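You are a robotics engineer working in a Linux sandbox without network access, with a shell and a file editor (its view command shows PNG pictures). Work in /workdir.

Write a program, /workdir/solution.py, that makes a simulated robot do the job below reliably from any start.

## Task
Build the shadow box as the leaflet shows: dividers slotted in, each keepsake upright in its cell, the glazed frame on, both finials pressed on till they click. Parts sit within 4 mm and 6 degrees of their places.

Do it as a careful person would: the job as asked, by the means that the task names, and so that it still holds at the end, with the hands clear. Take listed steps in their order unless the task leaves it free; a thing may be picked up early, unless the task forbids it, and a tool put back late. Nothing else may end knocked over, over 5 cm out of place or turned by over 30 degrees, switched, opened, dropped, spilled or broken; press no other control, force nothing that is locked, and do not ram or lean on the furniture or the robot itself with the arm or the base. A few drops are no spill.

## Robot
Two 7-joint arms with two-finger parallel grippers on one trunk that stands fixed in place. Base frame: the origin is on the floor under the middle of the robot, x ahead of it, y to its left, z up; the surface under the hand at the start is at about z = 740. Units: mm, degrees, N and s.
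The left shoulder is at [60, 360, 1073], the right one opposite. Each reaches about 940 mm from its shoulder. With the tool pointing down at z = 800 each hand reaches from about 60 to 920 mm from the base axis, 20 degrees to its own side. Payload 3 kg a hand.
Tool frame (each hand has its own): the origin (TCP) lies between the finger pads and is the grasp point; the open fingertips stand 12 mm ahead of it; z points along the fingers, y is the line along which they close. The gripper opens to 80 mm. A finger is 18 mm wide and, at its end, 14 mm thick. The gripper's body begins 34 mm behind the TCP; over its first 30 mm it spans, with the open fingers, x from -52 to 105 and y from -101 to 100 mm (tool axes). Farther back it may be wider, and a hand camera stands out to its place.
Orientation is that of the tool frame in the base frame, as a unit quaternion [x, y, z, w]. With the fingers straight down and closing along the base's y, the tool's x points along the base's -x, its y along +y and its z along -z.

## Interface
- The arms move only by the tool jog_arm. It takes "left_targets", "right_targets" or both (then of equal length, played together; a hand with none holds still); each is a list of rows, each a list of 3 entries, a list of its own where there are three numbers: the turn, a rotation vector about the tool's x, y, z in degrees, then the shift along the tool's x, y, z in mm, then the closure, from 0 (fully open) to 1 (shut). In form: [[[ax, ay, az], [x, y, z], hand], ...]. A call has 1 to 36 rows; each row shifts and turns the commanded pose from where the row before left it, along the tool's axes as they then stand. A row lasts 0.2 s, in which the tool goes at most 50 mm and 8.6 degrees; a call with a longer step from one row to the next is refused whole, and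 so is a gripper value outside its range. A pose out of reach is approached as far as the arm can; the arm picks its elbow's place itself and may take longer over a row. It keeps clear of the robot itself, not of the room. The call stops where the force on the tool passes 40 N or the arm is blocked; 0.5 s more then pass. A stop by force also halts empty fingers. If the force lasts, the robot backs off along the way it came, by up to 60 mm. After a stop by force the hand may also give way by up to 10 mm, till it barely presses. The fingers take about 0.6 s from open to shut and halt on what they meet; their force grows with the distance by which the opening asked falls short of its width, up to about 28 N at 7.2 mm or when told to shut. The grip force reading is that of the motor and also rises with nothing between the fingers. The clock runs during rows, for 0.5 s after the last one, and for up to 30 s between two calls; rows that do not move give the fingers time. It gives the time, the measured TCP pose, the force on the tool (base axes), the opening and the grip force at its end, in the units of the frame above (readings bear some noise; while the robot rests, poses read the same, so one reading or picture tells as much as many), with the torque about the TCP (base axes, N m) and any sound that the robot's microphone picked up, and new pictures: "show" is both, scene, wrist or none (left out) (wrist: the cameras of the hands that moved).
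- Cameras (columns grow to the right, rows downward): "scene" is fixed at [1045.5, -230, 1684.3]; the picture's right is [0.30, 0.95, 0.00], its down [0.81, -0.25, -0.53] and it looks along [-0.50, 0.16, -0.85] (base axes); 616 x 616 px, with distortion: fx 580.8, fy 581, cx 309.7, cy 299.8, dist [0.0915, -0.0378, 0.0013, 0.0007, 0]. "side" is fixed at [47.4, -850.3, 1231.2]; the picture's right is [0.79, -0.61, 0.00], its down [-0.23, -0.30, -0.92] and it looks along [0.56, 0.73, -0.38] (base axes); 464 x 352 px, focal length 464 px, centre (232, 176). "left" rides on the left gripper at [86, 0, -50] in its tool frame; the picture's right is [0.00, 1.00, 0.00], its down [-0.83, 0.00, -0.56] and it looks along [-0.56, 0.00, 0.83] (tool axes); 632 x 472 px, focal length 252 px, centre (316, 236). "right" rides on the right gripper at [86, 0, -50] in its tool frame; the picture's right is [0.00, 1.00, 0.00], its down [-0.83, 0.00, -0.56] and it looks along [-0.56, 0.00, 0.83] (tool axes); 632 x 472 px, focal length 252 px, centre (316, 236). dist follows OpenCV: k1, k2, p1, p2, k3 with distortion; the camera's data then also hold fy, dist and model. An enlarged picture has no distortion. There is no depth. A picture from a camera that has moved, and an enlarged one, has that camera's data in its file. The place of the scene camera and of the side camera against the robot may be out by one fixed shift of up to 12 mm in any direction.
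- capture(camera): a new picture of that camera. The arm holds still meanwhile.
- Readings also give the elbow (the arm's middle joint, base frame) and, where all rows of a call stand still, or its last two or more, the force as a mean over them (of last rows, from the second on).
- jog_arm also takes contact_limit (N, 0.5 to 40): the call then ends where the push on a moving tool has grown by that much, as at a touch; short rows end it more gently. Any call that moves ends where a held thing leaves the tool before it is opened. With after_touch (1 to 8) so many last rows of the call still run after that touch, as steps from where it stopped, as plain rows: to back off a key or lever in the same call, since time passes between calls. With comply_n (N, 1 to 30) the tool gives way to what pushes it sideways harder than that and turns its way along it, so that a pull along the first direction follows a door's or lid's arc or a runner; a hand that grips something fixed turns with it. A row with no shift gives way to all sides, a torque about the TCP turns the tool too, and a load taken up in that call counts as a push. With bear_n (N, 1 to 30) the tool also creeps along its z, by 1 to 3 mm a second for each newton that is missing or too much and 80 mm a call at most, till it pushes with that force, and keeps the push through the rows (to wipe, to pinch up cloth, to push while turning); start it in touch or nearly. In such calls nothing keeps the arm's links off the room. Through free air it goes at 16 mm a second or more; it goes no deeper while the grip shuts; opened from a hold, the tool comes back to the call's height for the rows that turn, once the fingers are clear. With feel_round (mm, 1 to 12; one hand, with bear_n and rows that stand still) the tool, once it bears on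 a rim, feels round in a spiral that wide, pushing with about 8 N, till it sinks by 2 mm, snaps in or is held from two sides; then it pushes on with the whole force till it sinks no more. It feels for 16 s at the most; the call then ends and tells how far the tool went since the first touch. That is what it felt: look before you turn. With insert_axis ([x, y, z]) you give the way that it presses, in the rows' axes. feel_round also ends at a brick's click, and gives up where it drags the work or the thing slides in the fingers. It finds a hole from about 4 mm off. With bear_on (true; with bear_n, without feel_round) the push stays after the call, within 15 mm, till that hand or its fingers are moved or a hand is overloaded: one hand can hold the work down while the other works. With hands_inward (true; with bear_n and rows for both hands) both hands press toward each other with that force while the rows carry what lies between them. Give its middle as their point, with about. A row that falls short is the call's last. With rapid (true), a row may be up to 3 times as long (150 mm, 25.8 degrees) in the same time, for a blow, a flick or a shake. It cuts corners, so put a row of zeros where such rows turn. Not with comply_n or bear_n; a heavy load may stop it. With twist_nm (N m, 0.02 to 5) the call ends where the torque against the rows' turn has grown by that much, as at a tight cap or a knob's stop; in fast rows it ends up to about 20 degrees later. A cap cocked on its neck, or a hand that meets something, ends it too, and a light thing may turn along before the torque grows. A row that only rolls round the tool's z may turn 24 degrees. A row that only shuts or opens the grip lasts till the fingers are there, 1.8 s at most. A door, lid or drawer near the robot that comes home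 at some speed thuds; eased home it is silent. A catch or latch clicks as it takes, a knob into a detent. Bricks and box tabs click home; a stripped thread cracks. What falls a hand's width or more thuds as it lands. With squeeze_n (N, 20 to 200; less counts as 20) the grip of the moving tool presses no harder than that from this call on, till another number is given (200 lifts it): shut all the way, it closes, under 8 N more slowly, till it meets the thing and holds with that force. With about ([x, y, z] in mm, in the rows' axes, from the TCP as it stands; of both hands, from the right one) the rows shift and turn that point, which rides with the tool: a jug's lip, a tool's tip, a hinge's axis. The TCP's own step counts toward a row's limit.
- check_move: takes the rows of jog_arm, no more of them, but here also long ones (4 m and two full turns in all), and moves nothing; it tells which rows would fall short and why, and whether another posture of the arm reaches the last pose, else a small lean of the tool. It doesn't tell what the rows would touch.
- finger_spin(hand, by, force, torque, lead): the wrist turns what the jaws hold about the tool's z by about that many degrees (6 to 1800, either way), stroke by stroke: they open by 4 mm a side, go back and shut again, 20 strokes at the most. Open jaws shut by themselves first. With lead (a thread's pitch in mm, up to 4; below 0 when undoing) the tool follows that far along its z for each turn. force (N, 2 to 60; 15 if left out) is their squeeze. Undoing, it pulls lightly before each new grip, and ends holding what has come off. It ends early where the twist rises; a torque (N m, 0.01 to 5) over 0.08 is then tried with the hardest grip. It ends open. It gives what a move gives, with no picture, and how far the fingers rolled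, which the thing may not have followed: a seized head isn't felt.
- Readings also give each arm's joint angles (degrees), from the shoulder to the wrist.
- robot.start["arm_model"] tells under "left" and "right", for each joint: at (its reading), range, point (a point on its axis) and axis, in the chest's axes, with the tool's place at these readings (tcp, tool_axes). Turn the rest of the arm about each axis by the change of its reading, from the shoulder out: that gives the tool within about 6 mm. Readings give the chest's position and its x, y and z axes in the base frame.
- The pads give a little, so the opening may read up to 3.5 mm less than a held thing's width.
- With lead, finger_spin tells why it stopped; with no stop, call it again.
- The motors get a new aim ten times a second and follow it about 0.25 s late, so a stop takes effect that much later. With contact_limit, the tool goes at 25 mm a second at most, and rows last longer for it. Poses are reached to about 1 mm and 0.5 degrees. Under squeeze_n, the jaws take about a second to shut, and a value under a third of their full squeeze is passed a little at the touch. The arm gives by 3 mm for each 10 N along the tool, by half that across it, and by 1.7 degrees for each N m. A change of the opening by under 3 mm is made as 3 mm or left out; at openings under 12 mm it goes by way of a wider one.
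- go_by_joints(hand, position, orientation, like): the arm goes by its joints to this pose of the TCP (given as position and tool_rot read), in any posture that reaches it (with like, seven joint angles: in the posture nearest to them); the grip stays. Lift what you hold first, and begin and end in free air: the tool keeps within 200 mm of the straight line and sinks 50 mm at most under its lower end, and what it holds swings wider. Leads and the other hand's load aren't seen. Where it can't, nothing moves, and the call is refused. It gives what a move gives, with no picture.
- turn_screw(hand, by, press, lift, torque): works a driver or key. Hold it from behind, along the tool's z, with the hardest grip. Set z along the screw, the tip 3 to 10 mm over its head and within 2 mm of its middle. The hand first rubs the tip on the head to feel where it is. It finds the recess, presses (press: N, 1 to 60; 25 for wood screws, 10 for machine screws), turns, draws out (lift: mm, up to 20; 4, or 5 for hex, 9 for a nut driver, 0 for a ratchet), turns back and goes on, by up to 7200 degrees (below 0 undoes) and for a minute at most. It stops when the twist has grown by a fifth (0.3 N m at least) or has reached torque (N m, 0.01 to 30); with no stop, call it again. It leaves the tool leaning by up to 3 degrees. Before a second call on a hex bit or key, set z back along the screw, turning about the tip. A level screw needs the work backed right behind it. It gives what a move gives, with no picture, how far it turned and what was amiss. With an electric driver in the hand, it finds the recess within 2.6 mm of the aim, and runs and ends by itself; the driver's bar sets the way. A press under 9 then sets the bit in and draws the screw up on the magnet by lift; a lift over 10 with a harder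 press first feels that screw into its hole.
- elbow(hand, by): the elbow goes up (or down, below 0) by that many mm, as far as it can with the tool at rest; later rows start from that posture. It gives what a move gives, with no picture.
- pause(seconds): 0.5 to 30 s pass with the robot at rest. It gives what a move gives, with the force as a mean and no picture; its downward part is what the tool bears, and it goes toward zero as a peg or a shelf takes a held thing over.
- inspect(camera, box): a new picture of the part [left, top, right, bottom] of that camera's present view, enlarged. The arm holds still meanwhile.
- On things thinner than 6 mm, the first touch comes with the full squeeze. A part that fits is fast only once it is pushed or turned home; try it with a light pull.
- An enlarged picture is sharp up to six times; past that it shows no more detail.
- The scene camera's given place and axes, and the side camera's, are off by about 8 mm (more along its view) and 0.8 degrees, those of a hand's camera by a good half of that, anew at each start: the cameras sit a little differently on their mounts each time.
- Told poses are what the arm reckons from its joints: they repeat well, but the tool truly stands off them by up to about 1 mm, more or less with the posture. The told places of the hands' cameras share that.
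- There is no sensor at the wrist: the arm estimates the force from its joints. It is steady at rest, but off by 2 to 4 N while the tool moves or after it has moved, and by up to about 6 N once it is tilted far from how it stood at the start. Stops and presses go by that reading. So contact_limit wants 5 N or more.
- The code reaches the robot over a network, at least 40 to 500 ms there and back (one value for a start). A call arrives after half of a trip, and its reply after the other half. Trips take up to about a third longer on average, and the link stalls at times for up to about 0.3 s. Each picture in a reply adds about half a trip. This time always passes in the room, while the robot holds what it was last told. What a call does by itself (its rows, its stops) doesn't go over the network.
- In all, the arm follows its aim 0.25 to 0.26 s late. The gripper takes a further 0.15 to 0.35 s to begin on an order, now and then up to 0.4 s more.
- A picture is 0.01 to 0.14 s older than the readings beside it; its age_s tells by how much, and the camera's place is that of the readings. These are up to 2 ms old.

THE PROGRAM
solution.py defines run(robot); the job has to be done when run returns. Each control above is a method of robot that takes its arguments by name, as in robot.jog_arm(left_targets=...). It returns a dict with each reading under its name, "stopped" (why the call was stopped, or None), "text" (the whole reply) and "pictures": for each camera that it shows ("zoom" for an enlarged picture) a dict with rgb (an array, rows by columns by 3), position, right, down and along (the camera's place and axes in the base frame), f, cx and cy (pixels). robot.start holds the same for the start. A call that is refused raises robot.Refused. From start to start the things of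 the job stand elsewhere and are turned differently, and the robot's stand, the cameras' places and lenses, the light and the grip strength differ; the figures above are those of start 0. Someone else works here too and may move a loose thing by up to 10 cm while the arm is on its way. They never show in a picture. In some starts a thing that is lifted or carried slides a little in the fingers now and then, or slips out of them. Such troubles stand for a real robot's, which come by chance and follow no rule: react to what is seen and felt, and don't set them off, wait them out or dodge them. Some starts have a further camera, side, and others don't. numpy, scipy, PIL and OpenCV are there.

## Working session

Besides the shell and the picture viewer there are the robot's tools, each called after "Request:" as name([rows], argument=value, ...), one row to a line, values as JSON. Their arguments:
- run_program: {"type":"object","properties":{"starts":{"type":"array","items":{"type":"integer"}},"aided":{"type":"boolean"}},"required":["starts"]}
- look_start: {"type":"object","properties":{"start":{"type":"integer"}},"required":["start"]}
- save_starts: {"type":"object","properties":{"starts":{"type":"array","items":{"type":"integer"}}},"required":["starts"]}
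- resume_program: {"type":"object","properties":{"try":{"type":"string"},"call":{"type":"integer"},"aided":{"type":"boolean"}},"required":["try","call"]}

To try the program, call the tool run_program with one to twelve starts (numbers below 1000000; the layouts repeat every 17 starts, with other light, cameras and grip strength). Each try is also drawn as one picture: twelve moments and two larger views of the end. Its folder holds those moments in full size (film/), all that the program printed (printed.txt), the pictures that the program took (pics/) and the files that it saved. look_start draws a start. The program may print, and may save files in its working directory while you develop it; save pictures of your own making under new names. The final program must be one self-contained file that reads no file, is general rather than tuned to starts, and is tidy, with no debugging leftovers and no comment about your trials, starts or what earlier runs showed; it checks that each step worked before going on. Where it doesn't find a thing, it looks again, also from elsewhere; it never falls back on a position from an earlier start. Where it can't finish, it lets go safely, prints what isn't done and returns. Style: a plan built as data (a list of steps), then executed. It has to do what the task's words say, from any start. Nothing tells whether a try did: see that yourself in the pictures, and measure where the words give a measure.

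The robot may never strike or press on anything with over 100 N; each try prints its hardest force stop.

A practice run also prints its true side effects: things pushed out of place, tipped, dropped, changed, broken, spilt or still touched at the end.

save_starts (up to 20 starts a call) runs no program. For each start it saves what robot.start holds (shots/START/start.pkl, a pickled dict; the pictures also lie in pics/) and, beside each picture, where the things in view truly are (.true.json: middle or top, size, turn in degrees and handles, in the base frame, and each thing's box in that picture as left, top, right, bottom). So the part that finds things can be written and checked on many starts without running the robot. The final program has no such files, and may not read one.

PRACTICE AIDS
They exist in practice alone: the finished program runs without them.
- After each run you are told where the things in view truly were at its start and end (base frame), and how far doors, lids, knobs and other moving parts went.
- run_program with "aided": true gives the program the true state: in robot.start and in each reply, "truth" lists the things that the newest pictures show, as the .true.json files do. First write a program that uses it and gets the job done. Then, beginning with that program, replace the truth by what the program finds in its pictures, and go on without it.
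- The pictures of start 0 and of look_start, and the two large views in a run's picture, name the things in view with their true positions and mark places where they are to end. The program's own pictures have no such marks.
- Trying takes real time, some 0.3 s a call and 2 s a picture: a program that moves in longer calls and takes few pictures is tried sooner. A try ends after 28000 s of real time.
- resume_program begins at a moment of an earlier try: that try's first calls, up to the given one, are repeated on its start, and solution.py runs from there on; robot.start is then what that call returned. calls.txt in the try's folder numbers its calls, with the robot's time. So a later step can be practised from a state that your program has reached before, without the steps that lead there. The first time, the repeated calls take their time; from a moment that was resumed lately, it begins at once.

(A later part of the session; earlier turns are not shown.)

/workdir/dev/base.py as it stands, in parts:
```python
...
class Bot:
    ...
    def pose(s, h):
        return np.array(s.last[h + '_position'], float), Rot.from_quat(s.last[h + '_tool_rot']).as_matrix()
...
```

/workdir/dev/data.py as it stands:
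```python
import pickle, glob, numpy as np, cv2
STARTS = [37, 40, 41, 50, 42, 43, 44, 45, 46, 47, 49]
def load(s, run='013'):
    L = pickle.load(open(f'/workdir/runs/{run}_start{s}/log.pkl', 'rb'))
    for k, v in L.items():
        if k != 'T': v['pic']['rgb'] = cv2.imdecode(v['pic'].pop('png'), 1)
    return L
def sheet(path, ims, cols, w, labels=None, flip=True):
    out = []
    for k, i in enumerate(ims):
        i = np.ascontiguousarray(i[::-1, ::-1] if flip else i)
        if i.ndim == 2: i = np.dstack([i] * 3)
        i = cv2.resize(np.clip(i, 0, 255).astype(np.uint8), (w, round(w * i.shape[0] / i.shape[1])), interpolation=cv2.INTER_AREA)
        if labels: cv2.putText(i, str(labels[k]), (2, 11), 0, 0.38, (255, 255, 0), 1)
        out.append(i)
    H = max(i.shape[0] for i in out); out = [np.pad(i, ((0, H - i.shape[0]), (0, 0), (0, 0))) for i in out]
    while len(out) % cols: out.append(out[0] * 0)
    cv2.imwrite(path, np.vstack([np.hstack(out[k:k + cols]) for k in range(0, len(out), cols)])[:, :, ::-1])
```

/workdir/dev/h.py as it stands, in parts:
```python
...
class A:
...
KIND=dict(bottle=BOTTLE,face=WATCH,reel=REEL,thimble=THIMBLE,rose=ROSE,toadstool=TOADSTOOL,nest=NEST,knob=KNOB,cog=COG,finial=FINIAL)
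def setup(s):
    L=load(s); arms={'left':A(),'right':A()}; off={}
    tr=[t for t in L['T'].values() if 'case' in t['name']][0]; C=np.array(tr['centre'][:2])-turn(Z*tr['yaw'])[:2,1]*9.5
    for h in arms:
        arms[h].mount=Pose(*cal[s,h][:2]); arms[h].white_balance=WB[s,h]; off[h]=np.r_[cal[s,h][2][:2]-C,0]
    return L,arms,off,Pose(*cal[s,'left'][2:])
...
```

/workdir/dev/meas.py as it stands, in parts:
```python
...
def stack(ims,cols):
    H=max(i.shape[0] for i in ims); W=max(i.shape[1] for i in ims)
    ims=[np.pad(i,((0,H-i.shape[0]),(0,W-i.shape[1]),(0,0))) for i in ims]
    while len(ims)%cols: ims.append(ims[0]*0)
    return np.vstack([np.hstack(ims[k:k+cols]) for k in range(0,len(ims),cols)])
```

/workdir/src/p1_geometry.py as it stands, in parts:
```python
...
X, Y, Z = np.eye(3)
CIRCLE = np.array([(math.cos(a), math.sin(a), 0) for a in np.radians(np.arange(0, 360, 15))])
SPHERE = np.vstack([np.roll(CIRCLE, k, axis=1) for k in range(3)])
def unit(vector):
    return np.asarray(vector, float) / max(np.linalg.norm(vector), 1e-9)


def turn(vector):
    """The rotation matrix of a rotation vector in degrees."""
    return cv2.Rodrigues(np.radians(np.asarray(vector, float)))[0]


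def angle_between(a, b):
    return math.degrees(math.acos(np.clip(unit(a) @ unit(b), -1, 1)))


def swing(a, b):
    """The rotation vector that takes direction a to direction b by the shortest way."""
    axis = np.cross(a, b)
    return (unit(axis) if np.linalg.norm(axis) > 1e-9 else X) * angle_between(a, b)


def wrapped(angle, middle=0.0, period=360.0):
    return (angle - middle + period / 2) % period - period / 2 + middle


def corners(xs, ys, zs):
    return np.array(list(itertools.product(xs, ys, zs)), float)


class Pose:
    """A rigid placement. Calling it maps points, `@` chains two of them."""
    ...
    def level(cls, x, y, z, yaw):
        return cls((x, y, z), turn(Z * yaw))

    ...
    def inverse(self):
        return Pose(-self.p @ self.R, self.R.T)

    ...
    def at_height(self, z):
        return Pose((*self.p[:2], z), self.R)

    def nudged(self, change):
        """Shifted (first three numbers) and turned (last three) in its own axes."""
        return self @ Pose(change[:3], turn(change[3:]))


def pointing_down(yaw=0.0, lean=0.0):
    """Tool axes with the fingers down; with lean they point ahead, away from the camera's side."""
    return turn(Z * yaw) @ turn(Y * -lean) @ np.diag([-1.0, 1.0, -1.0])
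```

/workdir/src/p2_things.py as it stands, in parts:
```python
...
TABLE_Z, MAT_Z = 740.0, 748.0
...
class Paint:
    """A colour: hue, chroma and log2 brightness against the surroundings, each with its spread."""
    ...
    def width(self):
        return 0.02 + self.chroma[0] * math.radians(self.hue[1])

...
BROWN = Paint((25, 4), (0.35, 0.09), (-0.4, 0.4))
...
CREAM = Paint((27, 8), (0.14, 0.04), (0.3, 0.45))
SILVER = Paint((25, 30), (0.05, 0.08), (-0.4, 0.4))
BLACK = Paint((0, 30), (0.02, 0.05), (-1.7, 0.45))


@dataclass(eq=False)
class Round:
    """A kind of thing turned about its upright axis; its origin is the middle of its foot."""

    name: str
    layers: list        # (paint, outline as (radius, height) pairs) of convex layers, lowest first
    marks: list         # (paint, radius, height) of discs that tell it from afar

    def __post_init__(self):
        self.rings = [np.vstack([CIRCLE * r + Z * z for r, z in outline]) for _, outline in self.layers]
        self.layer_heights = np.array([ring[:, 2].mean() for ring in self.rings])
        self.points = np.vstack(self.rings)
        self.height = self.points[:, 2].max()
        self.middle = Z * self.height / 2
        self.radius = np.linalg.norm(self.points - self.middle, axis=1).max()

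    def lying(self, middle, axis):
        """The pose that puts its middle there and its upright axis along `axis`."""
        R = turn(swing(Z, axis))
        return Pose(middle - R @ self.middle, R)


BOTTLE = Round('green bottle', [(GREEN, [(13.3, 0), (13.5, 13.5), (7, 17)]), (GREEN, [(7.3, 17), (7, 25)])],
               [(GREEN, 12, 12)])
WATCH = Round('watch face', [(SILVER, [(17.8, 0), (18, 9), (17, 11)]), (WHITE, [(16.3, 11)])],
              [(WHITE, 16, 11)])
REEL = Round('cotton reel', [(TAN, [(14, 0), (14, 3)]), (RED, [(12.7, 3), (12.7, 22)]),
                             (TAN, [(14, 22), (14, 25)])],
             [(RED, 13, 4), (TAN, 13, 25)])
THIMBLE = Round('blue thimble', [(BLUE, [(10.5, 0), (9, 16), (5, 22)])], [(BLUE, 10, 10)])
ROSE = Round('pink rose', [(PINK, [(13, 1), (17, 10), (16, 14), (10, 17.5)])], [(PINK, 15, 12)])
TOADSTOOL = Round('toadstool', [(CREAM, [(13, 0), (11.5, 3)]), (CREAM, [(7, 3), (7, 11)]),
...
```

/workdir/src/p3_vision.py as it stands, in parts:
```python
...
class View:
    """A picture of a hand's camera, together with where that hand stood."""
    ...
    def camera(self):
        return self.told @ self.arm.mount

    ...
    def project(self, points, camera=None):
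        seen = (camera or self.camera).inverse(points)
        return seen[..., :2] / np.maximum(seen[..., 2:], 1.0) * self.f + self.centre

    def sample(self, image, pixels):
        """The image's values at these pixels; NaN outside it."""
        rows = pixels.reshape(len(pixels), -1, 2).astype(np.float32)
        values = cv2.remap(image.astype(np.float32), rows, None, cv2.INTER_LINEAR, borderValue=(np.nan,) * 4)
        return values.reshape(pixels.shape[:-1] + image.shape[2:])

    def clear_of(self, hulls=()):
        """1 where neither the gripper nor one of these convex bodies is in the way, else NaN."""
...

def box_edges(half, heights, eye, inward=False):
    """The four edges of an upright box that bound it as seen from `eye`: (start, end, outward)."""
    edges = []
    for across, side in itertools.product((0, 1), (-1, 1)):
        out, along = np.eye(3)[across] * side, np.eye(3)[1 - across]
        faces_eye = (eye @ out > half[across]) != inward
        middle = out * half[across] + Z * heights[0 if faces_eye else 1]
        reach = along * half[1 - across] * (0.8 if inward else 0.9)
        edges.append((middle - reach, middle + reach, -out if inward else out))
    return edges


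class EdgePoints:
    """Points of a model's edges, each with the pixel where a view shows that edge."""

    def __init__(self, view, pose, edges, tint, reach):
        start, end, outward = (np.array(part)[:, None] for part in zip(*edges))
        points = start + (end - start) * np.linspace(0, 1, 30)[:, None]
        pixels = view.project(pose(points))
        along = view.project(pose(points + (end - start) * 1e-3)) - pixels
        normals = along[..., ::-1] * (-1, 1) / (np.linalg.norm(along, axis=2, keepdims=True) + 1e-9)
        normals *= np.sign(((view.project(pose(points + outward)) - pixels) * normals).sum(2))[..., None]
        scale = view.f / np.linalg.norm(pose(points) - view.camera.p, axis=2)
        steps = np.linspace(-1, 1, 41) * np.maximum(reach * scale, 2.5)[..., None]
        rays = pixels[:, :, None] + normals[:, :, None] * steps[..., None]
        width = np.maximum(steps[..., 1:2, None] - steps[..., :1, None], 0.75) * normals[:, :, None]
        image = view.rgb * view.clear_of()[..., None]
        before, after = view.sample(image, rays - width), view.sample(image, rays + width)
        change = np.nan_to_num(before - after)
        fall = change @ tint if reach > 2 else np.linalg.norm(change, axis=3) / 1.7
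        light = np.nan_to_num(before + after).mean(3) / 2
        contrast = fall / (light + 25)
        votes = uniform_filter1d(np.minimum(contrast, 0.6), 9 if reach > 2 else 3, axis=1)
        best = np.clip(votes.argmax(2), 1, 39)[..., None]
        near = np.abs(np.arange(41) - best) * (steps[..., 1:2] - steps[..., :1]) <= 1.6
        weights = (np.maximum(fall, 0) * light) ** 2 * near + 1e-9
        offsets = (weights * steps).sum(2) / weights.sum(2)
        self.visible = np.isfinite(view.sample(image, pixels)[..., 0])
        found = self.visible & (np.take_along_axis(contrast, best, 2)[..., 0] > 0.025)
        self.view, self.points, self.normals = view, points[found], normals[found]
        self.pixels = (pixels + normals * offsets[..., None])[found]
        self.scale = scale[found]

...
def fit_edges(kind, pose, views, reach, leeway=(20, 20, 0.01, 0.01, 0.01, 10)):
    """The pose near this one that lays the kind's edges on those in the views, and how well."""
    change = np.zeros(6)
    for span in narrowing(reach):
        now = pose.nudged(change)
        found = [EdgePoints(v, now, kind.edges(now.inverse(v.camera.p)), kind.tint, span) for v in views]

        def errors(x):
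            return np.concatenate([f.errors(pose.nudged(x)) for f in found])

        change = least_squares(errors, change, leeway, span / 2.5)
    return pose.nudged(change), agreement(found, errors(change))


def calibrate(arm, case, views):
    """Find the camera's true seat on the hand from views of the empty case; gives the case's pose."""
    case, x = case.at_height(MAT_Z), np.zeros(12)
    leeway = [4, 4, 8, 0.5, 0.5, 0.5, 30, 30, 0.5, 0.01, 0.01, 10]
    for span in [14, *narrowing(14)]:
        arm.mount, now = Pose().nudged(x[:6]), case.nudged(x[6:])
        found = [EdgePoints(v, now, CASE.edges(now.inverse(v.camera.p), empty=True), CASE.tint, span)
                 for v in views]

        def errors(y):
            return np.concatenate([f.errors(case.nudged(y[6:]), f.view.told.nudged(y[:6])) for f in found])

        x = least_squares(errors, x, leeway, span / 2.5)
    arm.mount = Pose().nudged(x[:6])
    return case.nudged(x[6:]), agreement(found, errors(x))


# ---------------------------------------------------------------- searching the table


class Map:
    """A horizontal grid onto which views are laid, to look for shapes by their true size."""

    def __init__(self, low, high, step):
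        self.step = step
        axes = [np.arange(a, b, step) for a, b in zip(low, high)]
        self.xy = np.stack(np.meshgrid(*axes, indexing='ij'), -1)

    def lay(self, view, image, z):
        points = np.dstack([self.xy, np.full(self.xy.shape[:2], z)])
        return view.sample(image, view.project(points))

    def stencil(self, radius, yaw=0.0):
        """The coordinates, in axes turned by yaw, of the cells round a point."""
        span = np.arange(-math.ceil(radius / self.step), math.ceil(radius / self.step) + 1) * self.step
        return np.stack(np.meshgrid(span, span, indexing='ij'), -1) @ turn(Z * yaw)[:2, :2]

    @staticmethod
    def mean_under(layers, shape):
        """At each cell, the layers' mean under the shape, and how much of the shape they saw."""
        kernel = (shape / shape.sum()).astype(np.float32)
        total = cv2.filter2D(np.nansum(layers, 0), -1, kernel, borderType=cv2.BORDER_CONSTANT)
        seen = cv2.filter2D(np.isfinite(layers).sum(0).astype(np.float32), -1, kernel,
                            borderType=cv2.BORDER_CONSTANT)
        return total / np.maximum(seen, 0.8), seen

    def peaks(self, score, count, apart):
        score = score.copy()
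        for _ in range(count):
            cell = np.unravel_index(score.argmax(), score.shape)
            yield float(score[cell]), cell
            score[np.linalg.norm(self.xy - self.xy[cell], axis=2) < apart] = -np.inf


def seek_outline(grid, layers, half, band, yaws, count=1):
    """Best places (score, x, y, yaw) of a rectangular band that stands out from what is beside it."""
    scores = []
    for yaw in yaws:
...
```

View /workdir/view/a.png

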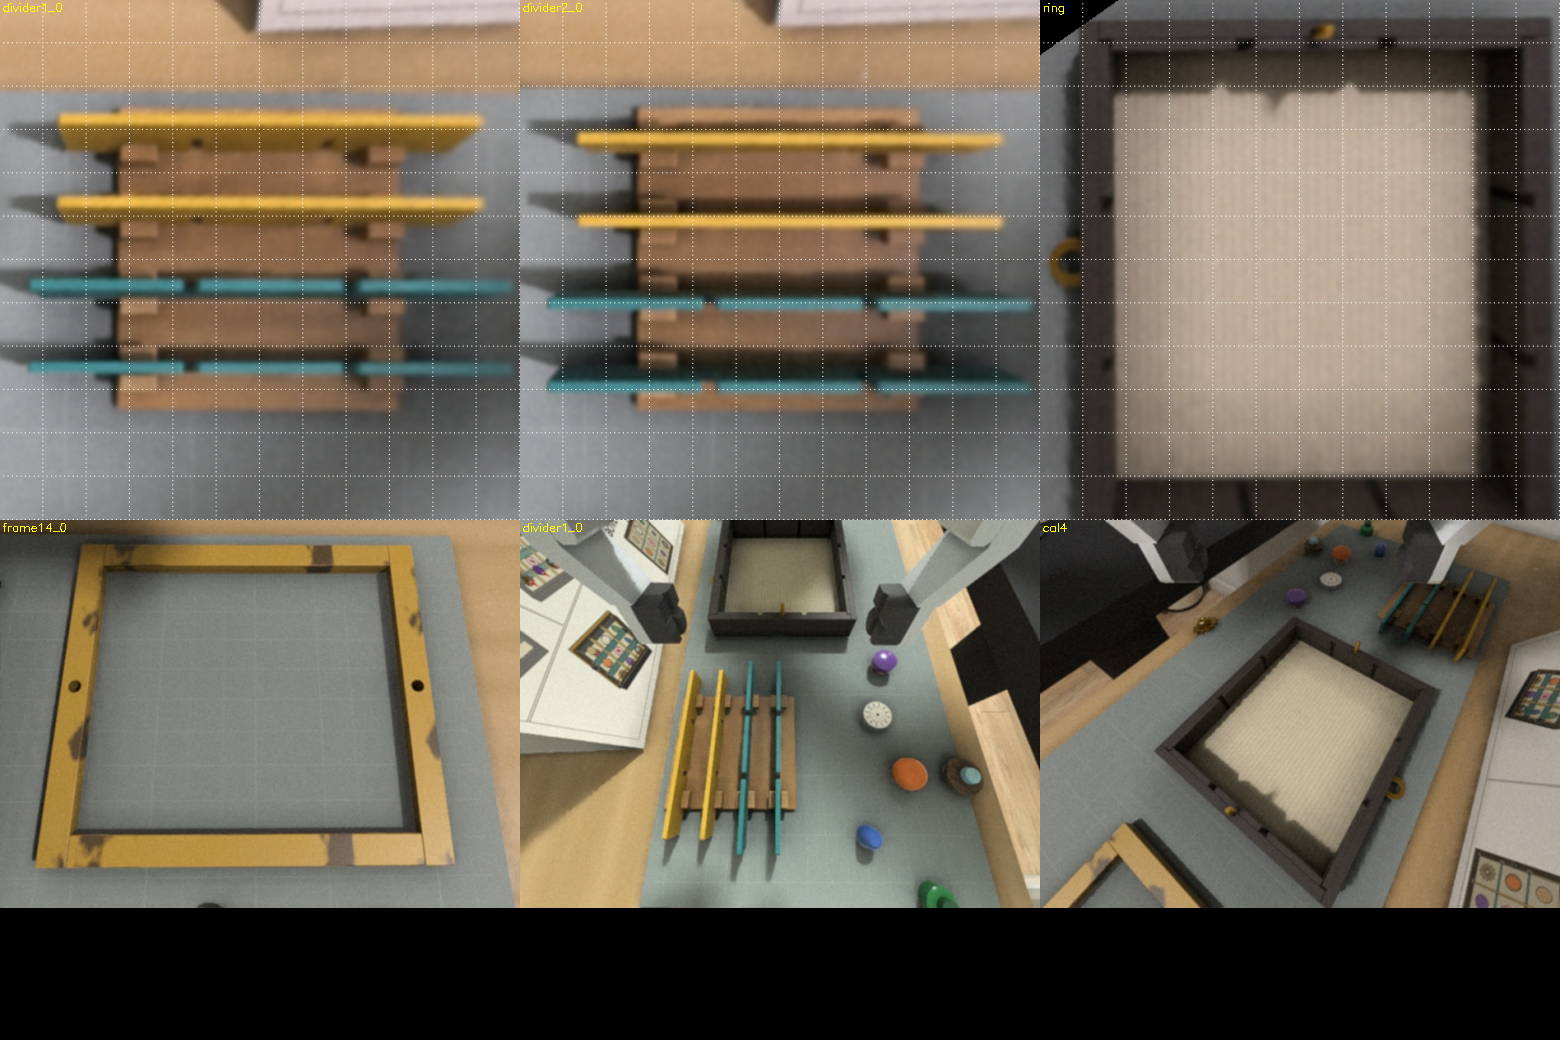

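```bash
cd /workdir; python - <<'E'
s=open('src/p2_things.py').read()
s=s.replace("BLACK = Paint((0, 30), (0.02, 0.05), (-1.7, 0.45))\n","""BLACK = Paint((0, 30), (0.02, 0.05), (-1.7, 0.45))
TEAL = Paint((181, 5), (0.44, 0.09), (-0.1, 0.6))
YELLOW = Paint((39, 2), (0.72, 0.06), (0.1, 0.6))
GILT = Paint((38, 2), (0.61, 0.06), (0.2, 0.6))
GREY = Paint((0, 30), (0.0, 0.07), (0.0, 0.5))
DARK = Paint((0, 30), (0.04, 0.07), (-1.6, 0.45))
""")
s=s.replace('''BOTTLE = Round(''','''@dataclass(eq=False)
class Box:
    """A kind of rectangular thing; its origin is the middle of its underside, x its long way."""

    name: str
    paint: Paint
    tint: tuple             # weights of red, green and blue by which it stands out
    outside: tuple          # half length, half width and the two heights of the edges that show
    inside: tuple = None    # the same for its hollow
    studs: tuple = ()       # (x, y, top) of what sticks out of it

    def __post_init__(self):
        self.half, self.height = np.array(self.outside[:2]), self.outside[3]
        self.middle = Z * self.height / 2
        self.hull = corners(self.half[0] * SIDES, self.half[1] * SIDES, (0, self.height))
        rims = [np.linspace(a, b, 60) for x, y, _, z in filter(None, (self.outside, self.inside))
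                for a, b in itertools.combinations(corners(x * SIDES, y * SIDES, (z,)), 2)
                if a[0] == b[0] or a[1] == b[1]]
        self.points = np.vstack([*rims, *(CIRCLE * 3 + stud for stud in self.studs), self.hull])


MAT = Box('mat', GREY, (-1, 0, 1), (420, 170, 8, 8))
RACK = Box('rack', BROWN, (1, 0, -1), (65, 70, 0, 16))
PEGS = ((-103, 0, 53), (103, 0, 53))
RING = np.array([0, 105.5, 4])
CASE = Box('case', DARK, (-0.33, -0.33, -0.33), (108.6, 96.65, 0.5, 34), (96.7, 84.8, 6.7, 33.8), (*PEGS, RING))
FRAME = Box('glazed frame', GILT, (0.5, 0.5, -1), (111, 99, 12, 12), (95, 83, 12, 12))
LONG_DIVIDER = Box('long divider', TEAL, (-1, 0.5, 0.5), (100, 2, 0, 27))
SHORT_DIVIDER = Box('short divider', YELLOW, (0.3, 0.7, -1), (88, 2, 0, 27))

BOTTLE = Round(''')
s=s.replace("        self.points = np.vstack(self.rings)","        self.points = self.hull = np.vstack(self.rings)")
open('src/p2_things.py','w').write(s)
s=open('src/p1_geometry.py').read()
s=s.replace("CIRCLE =","SIDES = np.array([-1, 1])\nCIRCLE =")
open('src/p1_geometry.py','w').write(s)

s=open('src/p3_vision.py').read()
a=s.index("def box_edges"); b=s.index("class EdgePoints")
s=s[:a]+'''def box_edges(kind, eye):
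    """The edges that bound a box and its hollow as seen from `eye`: (start, end, outward)."""
    edges = []
    for shape, sense in ((kind.outside, 1), (kind.inside, -1)):
        if not shape:
            continue
        half, low, high = np.array([*shape[:2], 0]), shape[2], shape[3]
        facing = {(axis, side): eye[axis] * side > half[axis] for axis in (0, 1) for side in SIDES}
        for (axis, side), faces_eye in facing.items():
            out, along = np.eye(3)[axis] * side, np.eye(3)[1 - axis] * half * 0.87
            middle = out * half + Z * (low if faces_eye == (sense > 0) else high)
            edges.append((middle - along, middle + along, out * sense))
        for x, y in itertools.product(SIDES, SIDES):
            if sense > 0 and high - low > 20 and facing[0, x] != facing[1, y]:
                corner = half * (x, y, 0)
                edges.append((corner + Z * (low + 3), corner + Z * (high - 3), np.array([x, y, 0])))
    return edges


'''+s[b:]
s=s.replace('''    def __init__(self, view, pose, edges, tint, reach):
        start, end, outward = (np.array(part)[:, None] for part in zip(*edges))
''','''    def __init__(self, view, kind, pose, reach):
        edges = box_edges(kind, pose.inverse(view.camera.p))
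        start, end, outward = (np.array(part)[:, None] for part in zip(*edges))
''').replace("change @ tint if","change @ kind.tint if")
s=s.replace('''        now = pose.nudged(change)
        found = [EdgePoints(v, now, kind.edges(now.inverse(v.camera.p)), kind.tint, span) for v in views]
''','''        found = [EdgePoints(view, kind, pose.nudged(change), span) for view in views]
''').replace('''        arm.mount, now = Pose().nudged(x[:6]), case.nudged(x[6:])
        found = [EdgePoints(v, now, CASE.edges(now.inverse(v.camera.p), empty=True), CASE.tint, span)
                 for v in views]
''','''        arm.mount = Pose().nudged(x[:6])
        found = [EdgePoints(view, CASE, case.nudged(x[6:]), span) for view in views]
''')
a=s.index("# ---------------------------------------------------------------- searching the table")
open('src/p3_vision.py','w').write(s[:a])
open('src/p5_search.py','w').write('''

# ---------------------------------------------------------------- searching the table


class Map:
    """Views laid onto a horizontal grid, to look for shapes by their true size and colour."""

    def __init__(self, views, low, high, step, hulls=()):
        self.step, self.views = step, views
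        axes = [np.arange(a, b, step) for a, b in zip(low[:2], high[:2])]
        self.xy = np.stack(np.meshgrid(*axes, indexing='ij'), -1)
        self.colours = [view.colours(300) * view.clear_of(hulls)[..., None] for view in views]

    def layers(self, paint, *heights):
        """For each view, how well each cell shows the paint at all these heights; NaN if unseen."""
        layers = []
        for view, colours in zip(self.views, self.colours):
            match, layer = paint.match(colours), 1.0
            for z in heights:
                points = np.dstack([self.xy, np.full(self.xy.shape[:2], z)])
                steep = np.linalg.norm(points - view.camera.p, axis=2) < 1.9 * (view.camera.p[2] - z)
                layer = layer * np.where(steep, view.sample(match, view.project(points)), np.nan)
            layers.append(layer)
        return np.array(layers, np.float32)

    def stencil(self, radius, yaw=0.0):
        """The coordinates, in axes turned by yaw, of the cells round a point."""
        span = np.arange(-math.ceil(radius / self.step), math.ceil(radius / self.step) + 1) * self.step
        return np.stack(np.meshgrid(span, span, indexing='ij'), -1) @ turn(Z * yaw)[:2, :2]

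    @staticmethod
    def means(layers, *shapes):
        """For each shape, the layers' mean under it at each cell."""
        both = np.dstack([np.nansum(layers, 0), np.isfinite(layers).sum(0)]).astype(np.float32)
        for shape in shapes:
            sums = cv2.filter2D(both, -1, shape / np.float32(shape.sum()), borderType=cv2.BORDER_CONSTANT)
            yield sums[..., 0] / np.maximum(sums[..., 1], 0.8)

    def peaks(self, score, count):
        for _ in range(count):
            cell = np.unravel_index(score.argmax(), score.shape)
            yield cell
            score = np.where(np.linalg.norm(self.xy - self.xy[cell], axis=2) < 25, -1, score)

    def seek_round(self, kind):
        """The likeliest places of a round thing, as (score, pose)."""
        scores = []
        for paint, radius, height in kind.marks:
            distance = np.linalg.norm(self.stencil(radius + 16), axis=2)
            on, beside = self.means(self.layers(paint, MAT_Z - 2 + height), distance <= radius,
                                    (distance > radius + 7) & (distance < radius + 16))
            scores.append(on - beside)
        score = (scores[0] + np.mean(scores, 0)) / 2
        return [(score[cell], Pose((*self.xy[cell], MAT_Z - 2))) for cell in self.peaks(score, 5)]

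    def seek_box(self, kind, yaws=range(0, 180, 3)):
        """The likeliest places of a box, as (score, pose); a box looks the same turned half round."""
        thin, base = kind.half[1] < 5, TABLE_Z if kind is MAT else MAT_Z + 5 * (kind.half[1] < 5)
        layers = self.layers(kind.paint, *([base + 10, base + 24] if thin else [base + kind.height]))
        band = kind.half[0] - kind.inside[0] if kind.inside else np.inf
        scores = []
        for yaw in yaws:
            depth = (kind.half - np.abs(self.stencil(np.hypot(*kind.half) + 20, yaw))).min(2)
            flanks = [(depth < -5) & (depth > -15), (depth > band + 14) & (depth < band + 30)]
            on, *beside = self.means(layers, (depth >= 0) & (depth <= band), *(f for f in flanks if f.any()))
            scores.append(on - np.max(beside, 0))
        score, best = np.max(scores, 0), np.argmax(scores, 0)
        return [(score[cell], Pose.level(*self.xy[cell], base, yaws[best[cell]])) for cell in self.peaks(score, 3)]
''')
E
cat > dev/t_s.py <<'E'
exec(open('dev/h.py').read())
from multiprocessing import Pool
def job(s):
    L,arms,off,case=setup(s); o=[]; raw={'left':A(),'right':A()}; t0=time.time()
    sv=[view(L[k],raw) for k in L if k.startswith('sv')]
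    M=Map(sv,(150,-700),(1000,700),5); sm,mat=M.seek_box(MAT,range(84,97,3))[0]
    cs=Map(sv,mat.p-(170,420,0),mat.p+(170,420,0),4).seek_box(CASE)
    o.append(f'{s} mat {mat.p[:2]} {mat.yaw:.0f} {sm:.2f} case {cs[0][1].p[:2]-case.p[:2]} {wrapped(cs[0][1].yaw-case.yaw,0,180):.0f} {cs[0][0]:.2f}')
    sv=[view(L[k],arms) for k in L if k.startswith('sv')]+[view(L[k],arms) for k in L if k.endswith('_w')][::3]
    mat,q=fit_edges(MAT,mat,sv,14); o[-1]+=f' mat {mat.p[:2]} {mat.yaw:.1f} q{q:.2f}'
    lo,hi=mat.p-(260,560,0),mat.p+(175,560,0); hulls=[case(CASE.hull*(1.03,1.03,1.05))]
    M=Map(sv,lo,hi,2,hulls); line=''
    for kind,nm,n in ((FRAME,'frame',1),(LONG_DIVIDER,'teal',2),(SHORT_DIVIDER,'yellow',2)):
        tr=[t for t in L['T'].values() if nm in t['name']]; c=M.seek_box(kind)
        for sc,P in c[:n]:
            t=min(tr,key=lambda t:np.linalg.norm(P.p[:2]-t['centre'][:2]))
            line+=f' {nm[0]}{sc:.2f}{(P.p[:2]-t["centre"][:2]).round().astype(int)}{wrapped(P.yaw-t["yaw"],0,180):.0f}'; hulls.append(P(kind.hull+np.sign(kind.hull)*4))
    o.append('   '+line); M=Map(sv,lo,hi,2,hulls); line=''
    for nm,kind in KIND.items():
        tr=[t for k,t in L['T'].items() if k.startswith(nm)]; c=M.seek_round(kind)
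        d=[min(np.linalg.norm(P.p[:2]-t['centre'][:2]) for t in tr) for sc,P in c]; i=int(np.argmin(d))
        line+=f' {nm[:3]} {c[i][0]*100:.0f}/{max(x[0] for j,x in enumerate(c) if j!=i and (nm!="finial" or j>1))*100:.0f}'+(f'({d[i]:.0f}!)' if d[i]>7 else '')
    o.append('   '+line+f' {time.time()-t0:.0f}s'); return '\n'.join(o)
if __name__=='__main__': print('\n'.join(Pool(2).map(job,STARTS)))
E
OMP_NUM_THREADS=1 python dev/t_s.py
```

```text
37 mat [ 605. -575.] 90 0.28 case [  -8.  -184.4] 1 0.09 mat [ 604.6 -576.2] 90.0 q0.19
    f0.90[-1  4]0 t0.00[  -53 -1014]-63 t0.00[  -31 -1002]-63 y0.68[   3 -540]84 y0.62[  11 -538]84
    bot 0/0(212!) fac 38/20(554!) ree 30/22 thi 0/1(380!) ros 98/13 toa 0/1(370!) nes 17/17(503!) kno 0/0(1050!) cog 88/16 fin 90/76 8s
40 mat [455. -35.] 90 0.50 case [ 1.9 11.8] 0 0.34 mat [456.5 -50. ] 89.9 q0.51
    f0.84[-2  1]0 t0.78[2 0]0 t0.72[ 0 -2]0 y0.76[ 0 -4]0 y0.75[ 0 -4]0
    bot 97/0 fac 82/48 ree 44/17 thi 92/5 ros 82/20 toa 100/2 nes 92/19 kno 97/0 cog 68/31 fin 91/75 8s
41 mat [ 555. -220.] 90 0.10 case [-201.2   -0.7] 87 0.31 mat [ 555.6 -213.6] 90.1 q0.29
    f0.87[-1  2]2 t0.82[ 2 74]-3 t0.79[0 2]0 y0.68[0 4]0 y0.65[0 4]0
    bot 97/11 fac 82/28 ree 55/19 thi 1/3(267!) ros 87/13 toa 97/2 nes 89/23 kno 96/0 cog 91/30 fin 97/56 8s
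50 mat [ 705. -475.] 90 0.28 case [-197.  -189.7] -72 0.07 mat [ 706.  -472.3] 90.0 q0.27
    f0.93[-2  3]0 t0.00[ -298 -1352]-90 t0.00[ -298 -1326]-90 y0.71[ -66 -644]-90 y0.65[ -40 -644]-90
    bot 0/0(133!) fac 98/54 ree 52/20 thi 0/0(1433!) ros 99/19 toa 3/8(462!) nes 22/15(504!) kno 0/0(1216!) cog 23/23(843!) fin 92/37 8s
42 mat [605. -45.] 90 0.25 case [-20.1   6.2] -0 0.30 mat [605.2 -50.2] 90.0 q0.49
    f0.89[-3  3]1 t0.70[-1 -2]0 t0.68[-1 -2]0 y0.65[-1  2]0 y0.59[-5  4]0
    bot 94/0 fac 96/45 ree 47/18 thi 96/8 ros 95/12 toa 96/4 nes 92/18 kno 95/0 cog 76/35 fin 58/55(417!) 7s
43 mat [610.   0.] 90 0.23 case [-201.2   -4.1] 87 0.27 mat [606.7  -0.3] 90.0 q0.46
    f0.86[-1  1]0 t0.71[ 1 -2]0 t0.67[3 2]0 y0.72[1 2]0 y0.71[1 4]0
    bot 96/0 fac 99/43 ree 52/18 thi 77/9 ros 90/17 toa 99/2 nes 91/18 kno 95/1 cog 84/29 fin 88/66 8s
44 mat [495.   5.] 90 0.32 case [-203.7  -16. ] -87 0.26 mat [505.1   0.1] 89.9 q0.35
    f0.87[-1  3]0 t0.77[1 0]0 t0.71[1 2]0 y0.64[-1  2]0 y0.63[-1  4]0
    bot 97/0 fac 98/30 ree 38/16 thi 98/2 ros 99/15 toa 100/1 nes 83/19 kno 96/0 cog 90/29 fin 69/66 8s
45 mat [ 510. -585.] 90 0.26 case [ 125.4 -754.8] -87 0.12 mat [ 503.1 -579.9] 89.6 q0.23
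    f0.88[-3  1]0 t0.38[   13 -1014]-84 t0.38[   51 -1010]-84 y0.66[  -7 -562]0 y0.55[  -7 -536]0
    bot 9/0(21!) fac 9/39(458!) ree 43/17 thi 0/0(1328!) ros 94/12 toa 1/0(652!) nes 14/18(449!) kno 0/0(1087!) cog 2/19(256!) fin 97/58 8s
46 mat [ 450. -525.] 90 0.34 case [ 118.1 -793. ] -3 0.09 mat [ 455.  -529.6] 90.0 q0.38
    f0.78[-3  1]0 t0.40[   51 -1012]-81 t0.39[    5 -1022]-78 y0.55[  -7 -564]0 y0.48[  -7 -534]0
    bot 0/0(1451!) fac 12/42(202!) ree 14/15(340!) thi 0/1(1045!) ros 94/14 toa 0/0(379!) nes 13/21(721!) kno 0/0(1188!) cog 2/2(324!) fin 93/63 7s
47 mat [655.  -5.] 90 0.23 case [-9.4 19.5] 87 0.33 mat [655.8  -0.6] 89.9 q0.44
    f0.90[-3 -1]1 t0.70[0 1]0 t0.69[2 1]0 y0.62[2 1]0 y0.58[ 0 -3]0
    bot 94/0 fac 88/50 ree 30/18 thi 92/4 ros 89/16 toa 98/2 nes 69/18 kno 94/0 cog 90/27 fin 59/60(206!) 7s
49 mat [ 705. -585.] 90 0.19 case [  83.7 -210.6] -87 0.10 mat [ 704.9 -585.4] 89.9 q0.32
    f0.92[-4  1]0 t0.00[ -299 -1365]-90 t0.00[ -299 -1339]-90 y0.53[ -63 -507]78 y0.51[-175 -599]-12
    bot 0/0(1157!) fac 20/48(642!) ree 17/15(320!) thi 0/0(1304!) ros 11/12(203!) toa 0/2(887!) nes 18/17(513!) kno 93/0 cog 22/25(660!) fin 92/33 7s
```

```bash
cd /workdir; python - <<'E'
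s=open('src/p2_things.py').read()
s=s.replace("return 0.02 + self.chroma[0] * math.radians(self.hue[1])","return 0.02 + max(self.chroma) * math.radians(self.hue[1])")
s=s.replace("GREY = Paint((0, 30), (0.0, 0.07), (0.0, 0.5))","GREY = Paint((30, 45), (-0.04, 0.09), (0.0, 0.7))")
s=s.replace("DARK = Paint((0, 30), (0.04, 0.07), (-1.6, 0.45))","DARK = Paint((0, 45), (0.04, 0.1), (-1.8, 0.45))")
s=s.replace("BLACK = Paint((0, 30), (0.02, 0.05)","BLACK = Paint((0, 15), (0.02, 0.05)").replace("SILVER = Paint((25, 30)","SILVER = Paint((25, 15)")
open('src/p2_things.py','w').write(s)
s=open('src/p5_search.py').read()
s=s.replace("""        both = np.dstack([np.nansum(layers, 0), np.isfinite(layers).sum(0)]).astype(np.float32)
""","""        count = np.isfinite(layers).sum(0)
        both = np.dstack([np.nansum(layers, 0) / np.maximum(count, 1), count > 0]).astype(np.float32)
""").replace("view.colours(300)","view.colours(130)")
open('src/p5_search.py','w').write(s)
s=open('dev/t_s.py').read()
s=s.replace("o.append('   '+line); M","o[-1]+=line; M").replace("Map(sv,(150,-700),(1000,700),5)","Map(sv,(200,-650),(950,650),5)")
open('dev/t_s.py','w').write(s)
E
OMP_NUM_THREADS=1 python dev/t_s.py | tr -s ' '
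```

```text
37 mat [605. -50.] 90 0.66 case [-12. 0.6] 1 0.51 mat [604.9 -50.4] 89.9 q0.42 f0.92[-1 4]0 t0.68[1 0]0 t0.67[-1 2]0 y0.71[ 17 -538]84 y0.60[-1 2]0
 bot 91/0 fac 97/34 ree 30/18 thi 97/14 ros 98/16 toa 99/1 nes 79/17 kno 97/0 cog 88/82 fin 90/76 8s
40 mat [460. -35.] 90 0.69 case [2.9 7.8] 3 0.48 mat [456.5 -50. ] 89.9 q0.52 f0.86[-2 1]0 t0.75[ 2 -2]0 t0.73[ 0 -2]0 y0.75[ 0 -2]0 y0.74[ 0 -2]0
 bot 98/0 fac 83/71 ree 42/17 thi 83/7 ros 83/23 toa 100/0 nes 91/13 kno 96/0 cog 68/17 fin 82/76 8s
41 mat [555. 0.] 90 0.63 case [-5.2 3.3] -0 0.48 mat [555.4 0.9] 90.1 q0.55 f0.86[-2 3]2 t0.80[-1 1]0 t0.68[1 1]0 y0.72[-1 3]0 y0.68[-1 1]0
 bot 96/0 fac 86/31 ree 53/19 thi 77/10 ros 88/13 toa 97/2 nes 90/15 kno 92/0 cog 89/16 fin 96/73 8s
50 mat [700. 55.] 90 0.61 case [-6. 32.3] 87 0.38 mat [705.7 50.4] 90.1 q0.57 f0.92[-2 1]0 t0.64[0 0]0 t0.64[2 2]0 y0.69[ -68 -644]-90 y0.66[ -68 -440]-90
 bot 90/0 fac 96/57 ree 53/18 thi 83/4 ros 99/20 toa 48/2(18!) nes 85/19 kno 98/1 cog 93/45 fin 87/64 8s
42 mat [595. -55.] 90 0.62 case [-18.1 4.2] -0 0.50 mat [605.1 -50.2] 90.0 q0.48 f0.88[-3 1]1 t0.72[-1 0]0 t0.68[1 2]0 y0.64[-1 2]0 y0.55[-3 -2]0
 bot 93/0 fac 95/42 ree 47/16 thi 96/14 ros 94/12 toa 96/4 nes 91/15 kno 95/0 cog 76/22 fin 55/58(474!) 7s
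43 mat [610. 0.] 90 0.65 case [-1.2 3.9] -3 0.44 mat [606.7 -0.3] 90.0 q0.46 f0.89[-1 1]0 t0.75[ 1 -2]0 t0.65[1 0]0 y0.73[1 0]0 y0.70[1 0]0
 bot 94/0 fac 99/38 ree 52/19 thi 77/13 ros 89/15 toa 99/2 nes 91/15 kno 95/1 cog 84/15 fin 66/71 7s
44 mat [500. 10.] 90 0.65 case [-6.7 5. ] 0 0.53 mat [505.1 0.1] 89.9 q0.37 f0.86[-3 3]0 t0.77[1 0]0 t0.63[ 1 26]0 y0.70[-1 2]0 y0.65[-1 -2]0
 bot 97/4 fac 98/40 ree 38/17 thi 98/4 ros 99/16 toa 100/1 nes 81/14 kno 95/0 cog 90/19 fin 69/70 7s
45 mat [505. -50.] 90 0.65 case [ 0.4 16.2] -0 0.45 mat [505.2 -50.5] 90.1 q0.43 f0.89[-3 0]0 t0.75[ 1 -1]0 t0.62[ 1 25]0 y0.71[-1 3]0 y0.65[ 1 -3]0
 bot 91/3 fac 71/37 ree 42/18 thi 95/5 ros 94/13 toa 99/1 nes 89/15 kno 92/0 cog 93/23 fin 96/71 7s
46 mat [455. -5.] 90 0.59 case [3.1 3. ] -0 0.53 mat [455. -0.7] 90.0 q0.56 f0.80[-3 0]0 t0.70[1 1]0 t0.67[-1 -1]0 y0.82[-1 -1]0 y0.71[-1 25]0
 bot 96/0 fac 84/68 ree 49/16 thi 97/12 ros 92/18 toa 99/2 nes 77/15 kno 98/0 cog 92/48 fin 92/92 7s
47 mat [655. -10.] 90 0.69 case [-5.4 -1.5] 3 0.42 mat [655.8 -0.5] 89.9 q0.43 f0.91[-3 -1]1 t0.71[ 0 -1]0 t0.69[ 2 -1]0 y0.61[2 1]0 y0.58[ 0 -3]0
 bot 94/0 fac 79/48 ree 29/19 thi 92/7 ros 88/19 toa 98/2 nes 68/16 kno 94/0 cog 90/19 fin 57/65(213!) 7s
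49 mat [700. -60.] 90 0.63 case [-25.3 6.4] 0 0.46 mat [705. -50.9] 90.0 q0.66 f0.92[-4 -1]0 t0.60[-1 -1]0 t0.52[ 1 -1]0 y0.67[-1 -3]0 y0.58[-101 -703]78
 bot 79/0 fac 90/48 ree 64/20 thi 94/5 ros 92/13 toa 98/2 nes 91/19 kno 93/0 cog 93/81 fin 84/74 7s
```

```bash
cd /workdir; cat > dev/t_leaf.py <<'E'
exec(open('dev/h.py').read())
sift=cv2.SIFT_create(contrastThreshold=.01)
for s in STARTS:
    L,arms,off,case=setup(s); sv=[view(L[k],arms) for k in L if k.startswith(('sv','leaf'))]
    ds=[t for k,t in L['T'].items() if 'divider' in k]; far=max(t['centre'][0] for t in ds)+29; ym=ds[0]['centre'][1]-270
    F=[sift.detectAndCompute(cv2.resize(v.raw.mean(2),None,fx=2,fy=2).astype(np.uint8),None) for v in sv]; P=[]
    for i,j in itertools.combinations(range(len(sv)),2):
        for m,n in cv2.BFMatcher().knnMatch(F[i][1],F[j][1],k=2):
            if m.distance>.75*n.distance: continue
            A_=np.zeros((3,3)); b=np.zeros(3); R=[]
            for v,pt in ((sv[i],F[i][0][m.queryIdx].pt),(sv[j],F[j][0][m.trainIdx].pt)):
                d=unit(v.camera.R@np.r_[((np.array(pt)-.5)/2-v.centre)/v.f,1]); M=np.eye(3)-np.outer(d,d); A_+=M; b+=M@v.camera.p; R.append((M,v.camera.p,d))
            if angle_between(R[0][2],R[1][2])<10: continue
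            x=np.linalg.solve(A_,b)
            if np.linalg.norm(R[0][0]@(x-R[0][1]))<1.5 and far<x[0]<far+330 and 755<x[2]<1100 and abs(x[1]-ym)<330: P.append(x-[far,ym,740])
    P=np.array(P); Aa=np.c_[np.ones(len(P)),P[:,1:]]; w=np.ones(len(P))
    for _ in range(30): c=np.linalg.lstsq(Aa*w[:,None],P[:,0]*w,rcond=None)[0]; w=1/np.sqrt(1+((Aa@c-P[:,0])/2)**2)
    g=P[w>.5]; print(s,len(g),'foot beyond mat %.0f turn %.1f lean %.1f'%(c[0],np.degrees(c[1]),np.degrees(np.arctan(c[2]))),'y',g[:,1].min().round(),g[:,1].max().round(),'zmax',g[:,2].max().round())
E
python dev/t_leaf.py
```

```text
37 186 foot beyond mat 47 turn -7.1 lean 28.7 y -168.0 222.0 zmax 87.0
40 420 foot beyond mat 43 turn 0.4 lean 30.0 y -239.0 138.0 zmax 154.0
41 253 foot beyond mat 22 turn 7.2 lean 30.3 y -100.0 280.0 zmax 113.0
50 138 foot beyond mat 19 turn -3.1 lean 29.8 y -202.0 193.0 zmax 63.0
42 125 foot beyond mat 53 turn -2.6 lean 25.1 y -143.0 202.0 zmax 58.0
43 218 foot beyond mat 37 turn 2.7 lean 29.6 y -196.0 152.0 zmax 89.0
44 168 foot beyond mat 35 turn -0.9 lean 29.9 y -112.0 241.0 zmax 134.0
45 173 foot beyond mat 45 turn -6.2 lean 28.9 y -184.0 210.0 zmax 130.0
46 385 foot beyond mat 48 turn 1.2 lean 29.8 y -249.0 179.0 zmax 150.0
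47 178 foot beyond mat 23 turn 4.1 lean 29.1 y -172.0 238.0 zmax 79.0
49 54 foot beyond mat 37 turn 5.7 lean 26.7 y -251.0 40.0 zmax 53.0
```

```bash
cd /workdir; cat > src/p6_arm.py <<'E'


# ---------------------------------------------------------------- the arms

SHOULDER = np.array([60.0, 360.0, 0.0])     # the left one, from the chest
CAMERA = np.array([86.0, 0.0, -50.0])       # in tool axes
FINGERTIP = 12.0                            # ahead of the TCP


class Setback(Exception):
    """A step went wrong in a way that another attempt may mend."""


class Arm:
    """One arm: where it is aimed, what it reads, what it holds and how its camera sits."""

    def __init__(self, robot, name):
        self.robot, self.name = robot, name
        self.side = 1 if name == 'left' else -1
        self.shoulder = robot.start['chest position'] + SHOULDER * (1, self.side, 1)
        self.mount, self.white_balance = Pose(), np.ones(3, np.float32)
        self.held, self.in_hand = None, None
        self.read(robot.start)
        self.aim, self.width = self.measured, self.opening

    def read(self, reply):
        *axis, cosine = reply[f'{self.name}_tool_rot']
        angle = 2 * math.degrees(math.atan2(np.linalg.norm(axis), cosine))
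        self.measured = Pose(reply[f'{self.name}_position'], turn(unit(axis) * angle))
        self.opening = reply[f'{self.name}_gripper_width']
        return reply

    def attitude(self, pose):
        """The swing of the fingers from straight down, and the hand's yaw within its wrist's range."""
        tip = swing(-Z, pose.R[:, 2])
        yaw = Pose(R=turn(-tip) @ pose.R @ pointing_down()).yaw
        return np.array([*tip, wrapped(yaw, -80 * self.side)])

    def reaches(self, pose):
        """Whether the pose lies well within the arm's reach."""
        fingers = pose.R[:, 2]
        flange = pose.p - 207 * fingers - self.shoulder
        wrist = flange - 88 * unit(flange - fingers * (flange @ fingers))
        return 235 < np.linalg.norm(wrist) < 708 and abs(self.attitude(pose)[3] + 80 * self.side) < 150

    def rows(self, way, pace=45.0, spin=8.0):
        """Rows that lead from the present aim through these poses."""
        rows, last = [], self.aim
        for goal in way:
            start, first, change = last, self.attitude(last), self.attitude(goal) - self.attitude(last)
            count = math.ceil(max(np.linalg.norm(goal.p - start.p) / pace, np.linalg.norm(change) / spin, 0.01))
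            for share in np.arange(1, count + 1) / count:
                *tip, yaw = first + change * share
                pose = Pose(start.p + (goal.p - start.p) * share, turn(tip) @ pointing_down(yaw))
                step, last = last.inverse @ pose, pose
                rows.append([np.degrees(cv2.Rodrigues(step.R)[0].ravel()).tolist(), step.p.tolist(),
                             1 - float(self.width) / 80])
        return rows

    def can_follow(self, way):
        reply = self.robot.check_move(**{f'{self.name}_targets': self.rows(way, 400, 45)})
        return f'{self.name} hand would fall short' not in reply

    def move(self, *way, pace=45.0, spin=8.0, **options):
        """Go through these poses; gives the reply. A touch ends the move where contact_limit is set."""
        rows = self.rows(way, pace, spin)
        for first in range(0, len(rows), 36):
            reply = self.read(self.robot.jog_arm(**{f'{self.name}_targets': rows[first:first + 36]}, **options))
            if reply['stopped']:
                break
        self.aim = self.measured if reply['stopped'] or options.keys() & {'bear_n', 'comply_n'} else way[-1]
        return reply

    def settle(self):
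        for _ in range(6):
            before = self.measured
            self.read(self.robot.pause(seconds=0.5))
            if np.linalg.norm(self.measured(CAMERA) - before(CAMERA)) < 0.25:
                break

    def grip(self, width):
        self.width = width
        self.move(self.aim)

    def look(self, points=None):
        """A view from the hand's camera at rest, enlarged to these points if any are given."""
        self.settle()
        if points is None:
            return View(self.read(self.robot.capture(camera=self.name))['pictures'][self.name], self)
        seen = (self.measured @ LENS @ self.mount).inverse(points)
        pixels = np.clip(seen[:, :2] / np.maximum(seen[:, 2:], 1) * FOCAL + PICTURE / 2, 0, PICTURE)
        size = PICTURE * np.clip((np.ptp(pixels, axis=0) / PICTURE).max(), 1 / 6, 1)
        low = np.clip((pixels.min(0) + pixels.max(0) - size) / 2, 0, PICTURE - size)
        reply = self.robot.inspect(camera=self.name, box=[int(edge) for edge in (*low, *(low + size))])
        return View(self.read(reply)['pictures']['zoom'], self)
E
python - <<'E'
s=open('/workdir/src/p6_arm.py').read()
s=s.replace("""CAMERA = np.array([86.0, 0.0, -50.0])       # in tool axes
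""","""CAMERA = np.array([86.0, 0.0, -50.0])       # in tool axes
LENS = Pose(CAMERA, turn(Y * -34) @ turn(Z * 90))
FOCAL, PICTURE = 252, np.array([632, 472])
""")
open('/workdir/src/p6_arm.py','w').write(s)
E
cat > dev/x1.py <<'E'

def run(robot):
    np.set_printoptions(suppress=True,precision=1)
    print(LENS.R.T.round(2).tolist())
    a=Arm(robot,'right'); print(list(robot.start.keys()))
    a.grip(20)
    for lean in (0,35,45,55,65,75,-20,-30,-40,-50):
        # camera up for lean<0
        R=pointing_down(90 if lean>0 else -90+0,lean) if False else (pointing_down(90,lean) if lean>=0 else pointing_down(-84,lean))
        p=Pose((700,-480,880),R)
        ok=a.can_follow([p,p.at_height(750)])
        r=a.move(a.aim.at_height(880),p); a.move(p.at_height(830))
        r=a.move(p.at_height(745),pace=4,contact_limit=7)
        print(lean,ok,a.reaches(p),a.measured.p,r['stopped'],r['right_ft_force'],r['right_ft_torque'],round(a.measured.tilt))
        a.move(a.aim.at_height(880))
E
cat src/p*.py dev/x1.py > solution.py; grep -A16 "== start 16" truth_all.txt | cut -c1-90 | grep -E "frame|rose|finial"; grep -A16 "== start 12" truth_all.txt | cut -c1-60
```

```text
    black finial             [587.0, -23.0, 756.0] [15.0, 15.0, 17.0] -44.0 0 [748.0, 765.
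    glazed gold frame        [760.0, -225.0, 754.0] [222.0, 198.0, 12.0] -90.0 0 [748.0, 7
    pink cast rose           [589.0, -260.0, 757.0] [33.0, 33.0, 18.0] -127.0 0 [748.0, 76
== start 12 [546.6, 339.3, 1092.0] [406.1, -62.3, 1097.8] [0
    black finial             [355.0, 0.0, 756.0] [15.0, 15.0
    blue thimble             [318.0, 263.0, 759.0] [21.0, 21
    glazed gold frame        [510.0, -275.0, 754.0] [222.0, 
    gold cog                 [357.0, 314.0, 754.0] [37.0, 37
    long teal divider        [494.0, 270.0, 766.0] [200.0, 4
    long teal divider        [528.0, 270.0, 766.0] [200.0, 4
    orange toadstool         [373.0, 396.0, 761.0] [33.0, 33
    pink cast rose           [308.0, -95.0, 757.0] [33.0, 33
    purple china knob        [411.0, 183.0, 759.0] [30.0, 30
    red cotton reel          [287.0, 45.0, 760.0] [28.0, 28.
    shadow box case          [500.0, 0.0, 774.0] [218.0, 213
    short yellow divider     [562.0, 270.0, 766.0] [176.0, 4
    short yellow divider     [596.0, 270.0, 766.0] [176.0, 4
    small brown nest         [569.0, 403.0, 760.0] [38.0, 38
    tiny green ink bottle    [507.0, 431.0, 756.0] [27.0, 27
    white watch face         [310.0, 122.0, 753.0] [36.0, 36
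```

```bash
cd /workdir; cat > dev/x1.py <<'E'

def run(robot):
    np.set_printoptions(suppress=True,precision=1)
    print(LENS.R.T.round(2).tolist())
    a=Arm(robot,'right')
    a.grip(20)
    for lean in (0,25,35,45,55,-35,-45,-55,-65,-75):
        R=pointing_down(90,lean) if lean>=0 else pointing_down(-75,lean)
        p=Pose((730,-380,900),R)
        ok=a.can_follow([p,p.at_height(750)])
        r=a.move(a.aim.at_height(900),p); a.move(p.at_height(840))
        r=a.move(p.at_height(745),pace=3,contact_limit=7)
        print(lean,ok,a.reaches(p),a.measured.p,str(r['stopped'])[:30],r['right_ft_force'],r['right_ft_torque'],round(a.measured.tilt))
        a.move(a.aim.at_height(900))
E
cat src/p*.py dev/x1.py > solution.py
```

```text
(no output)
```

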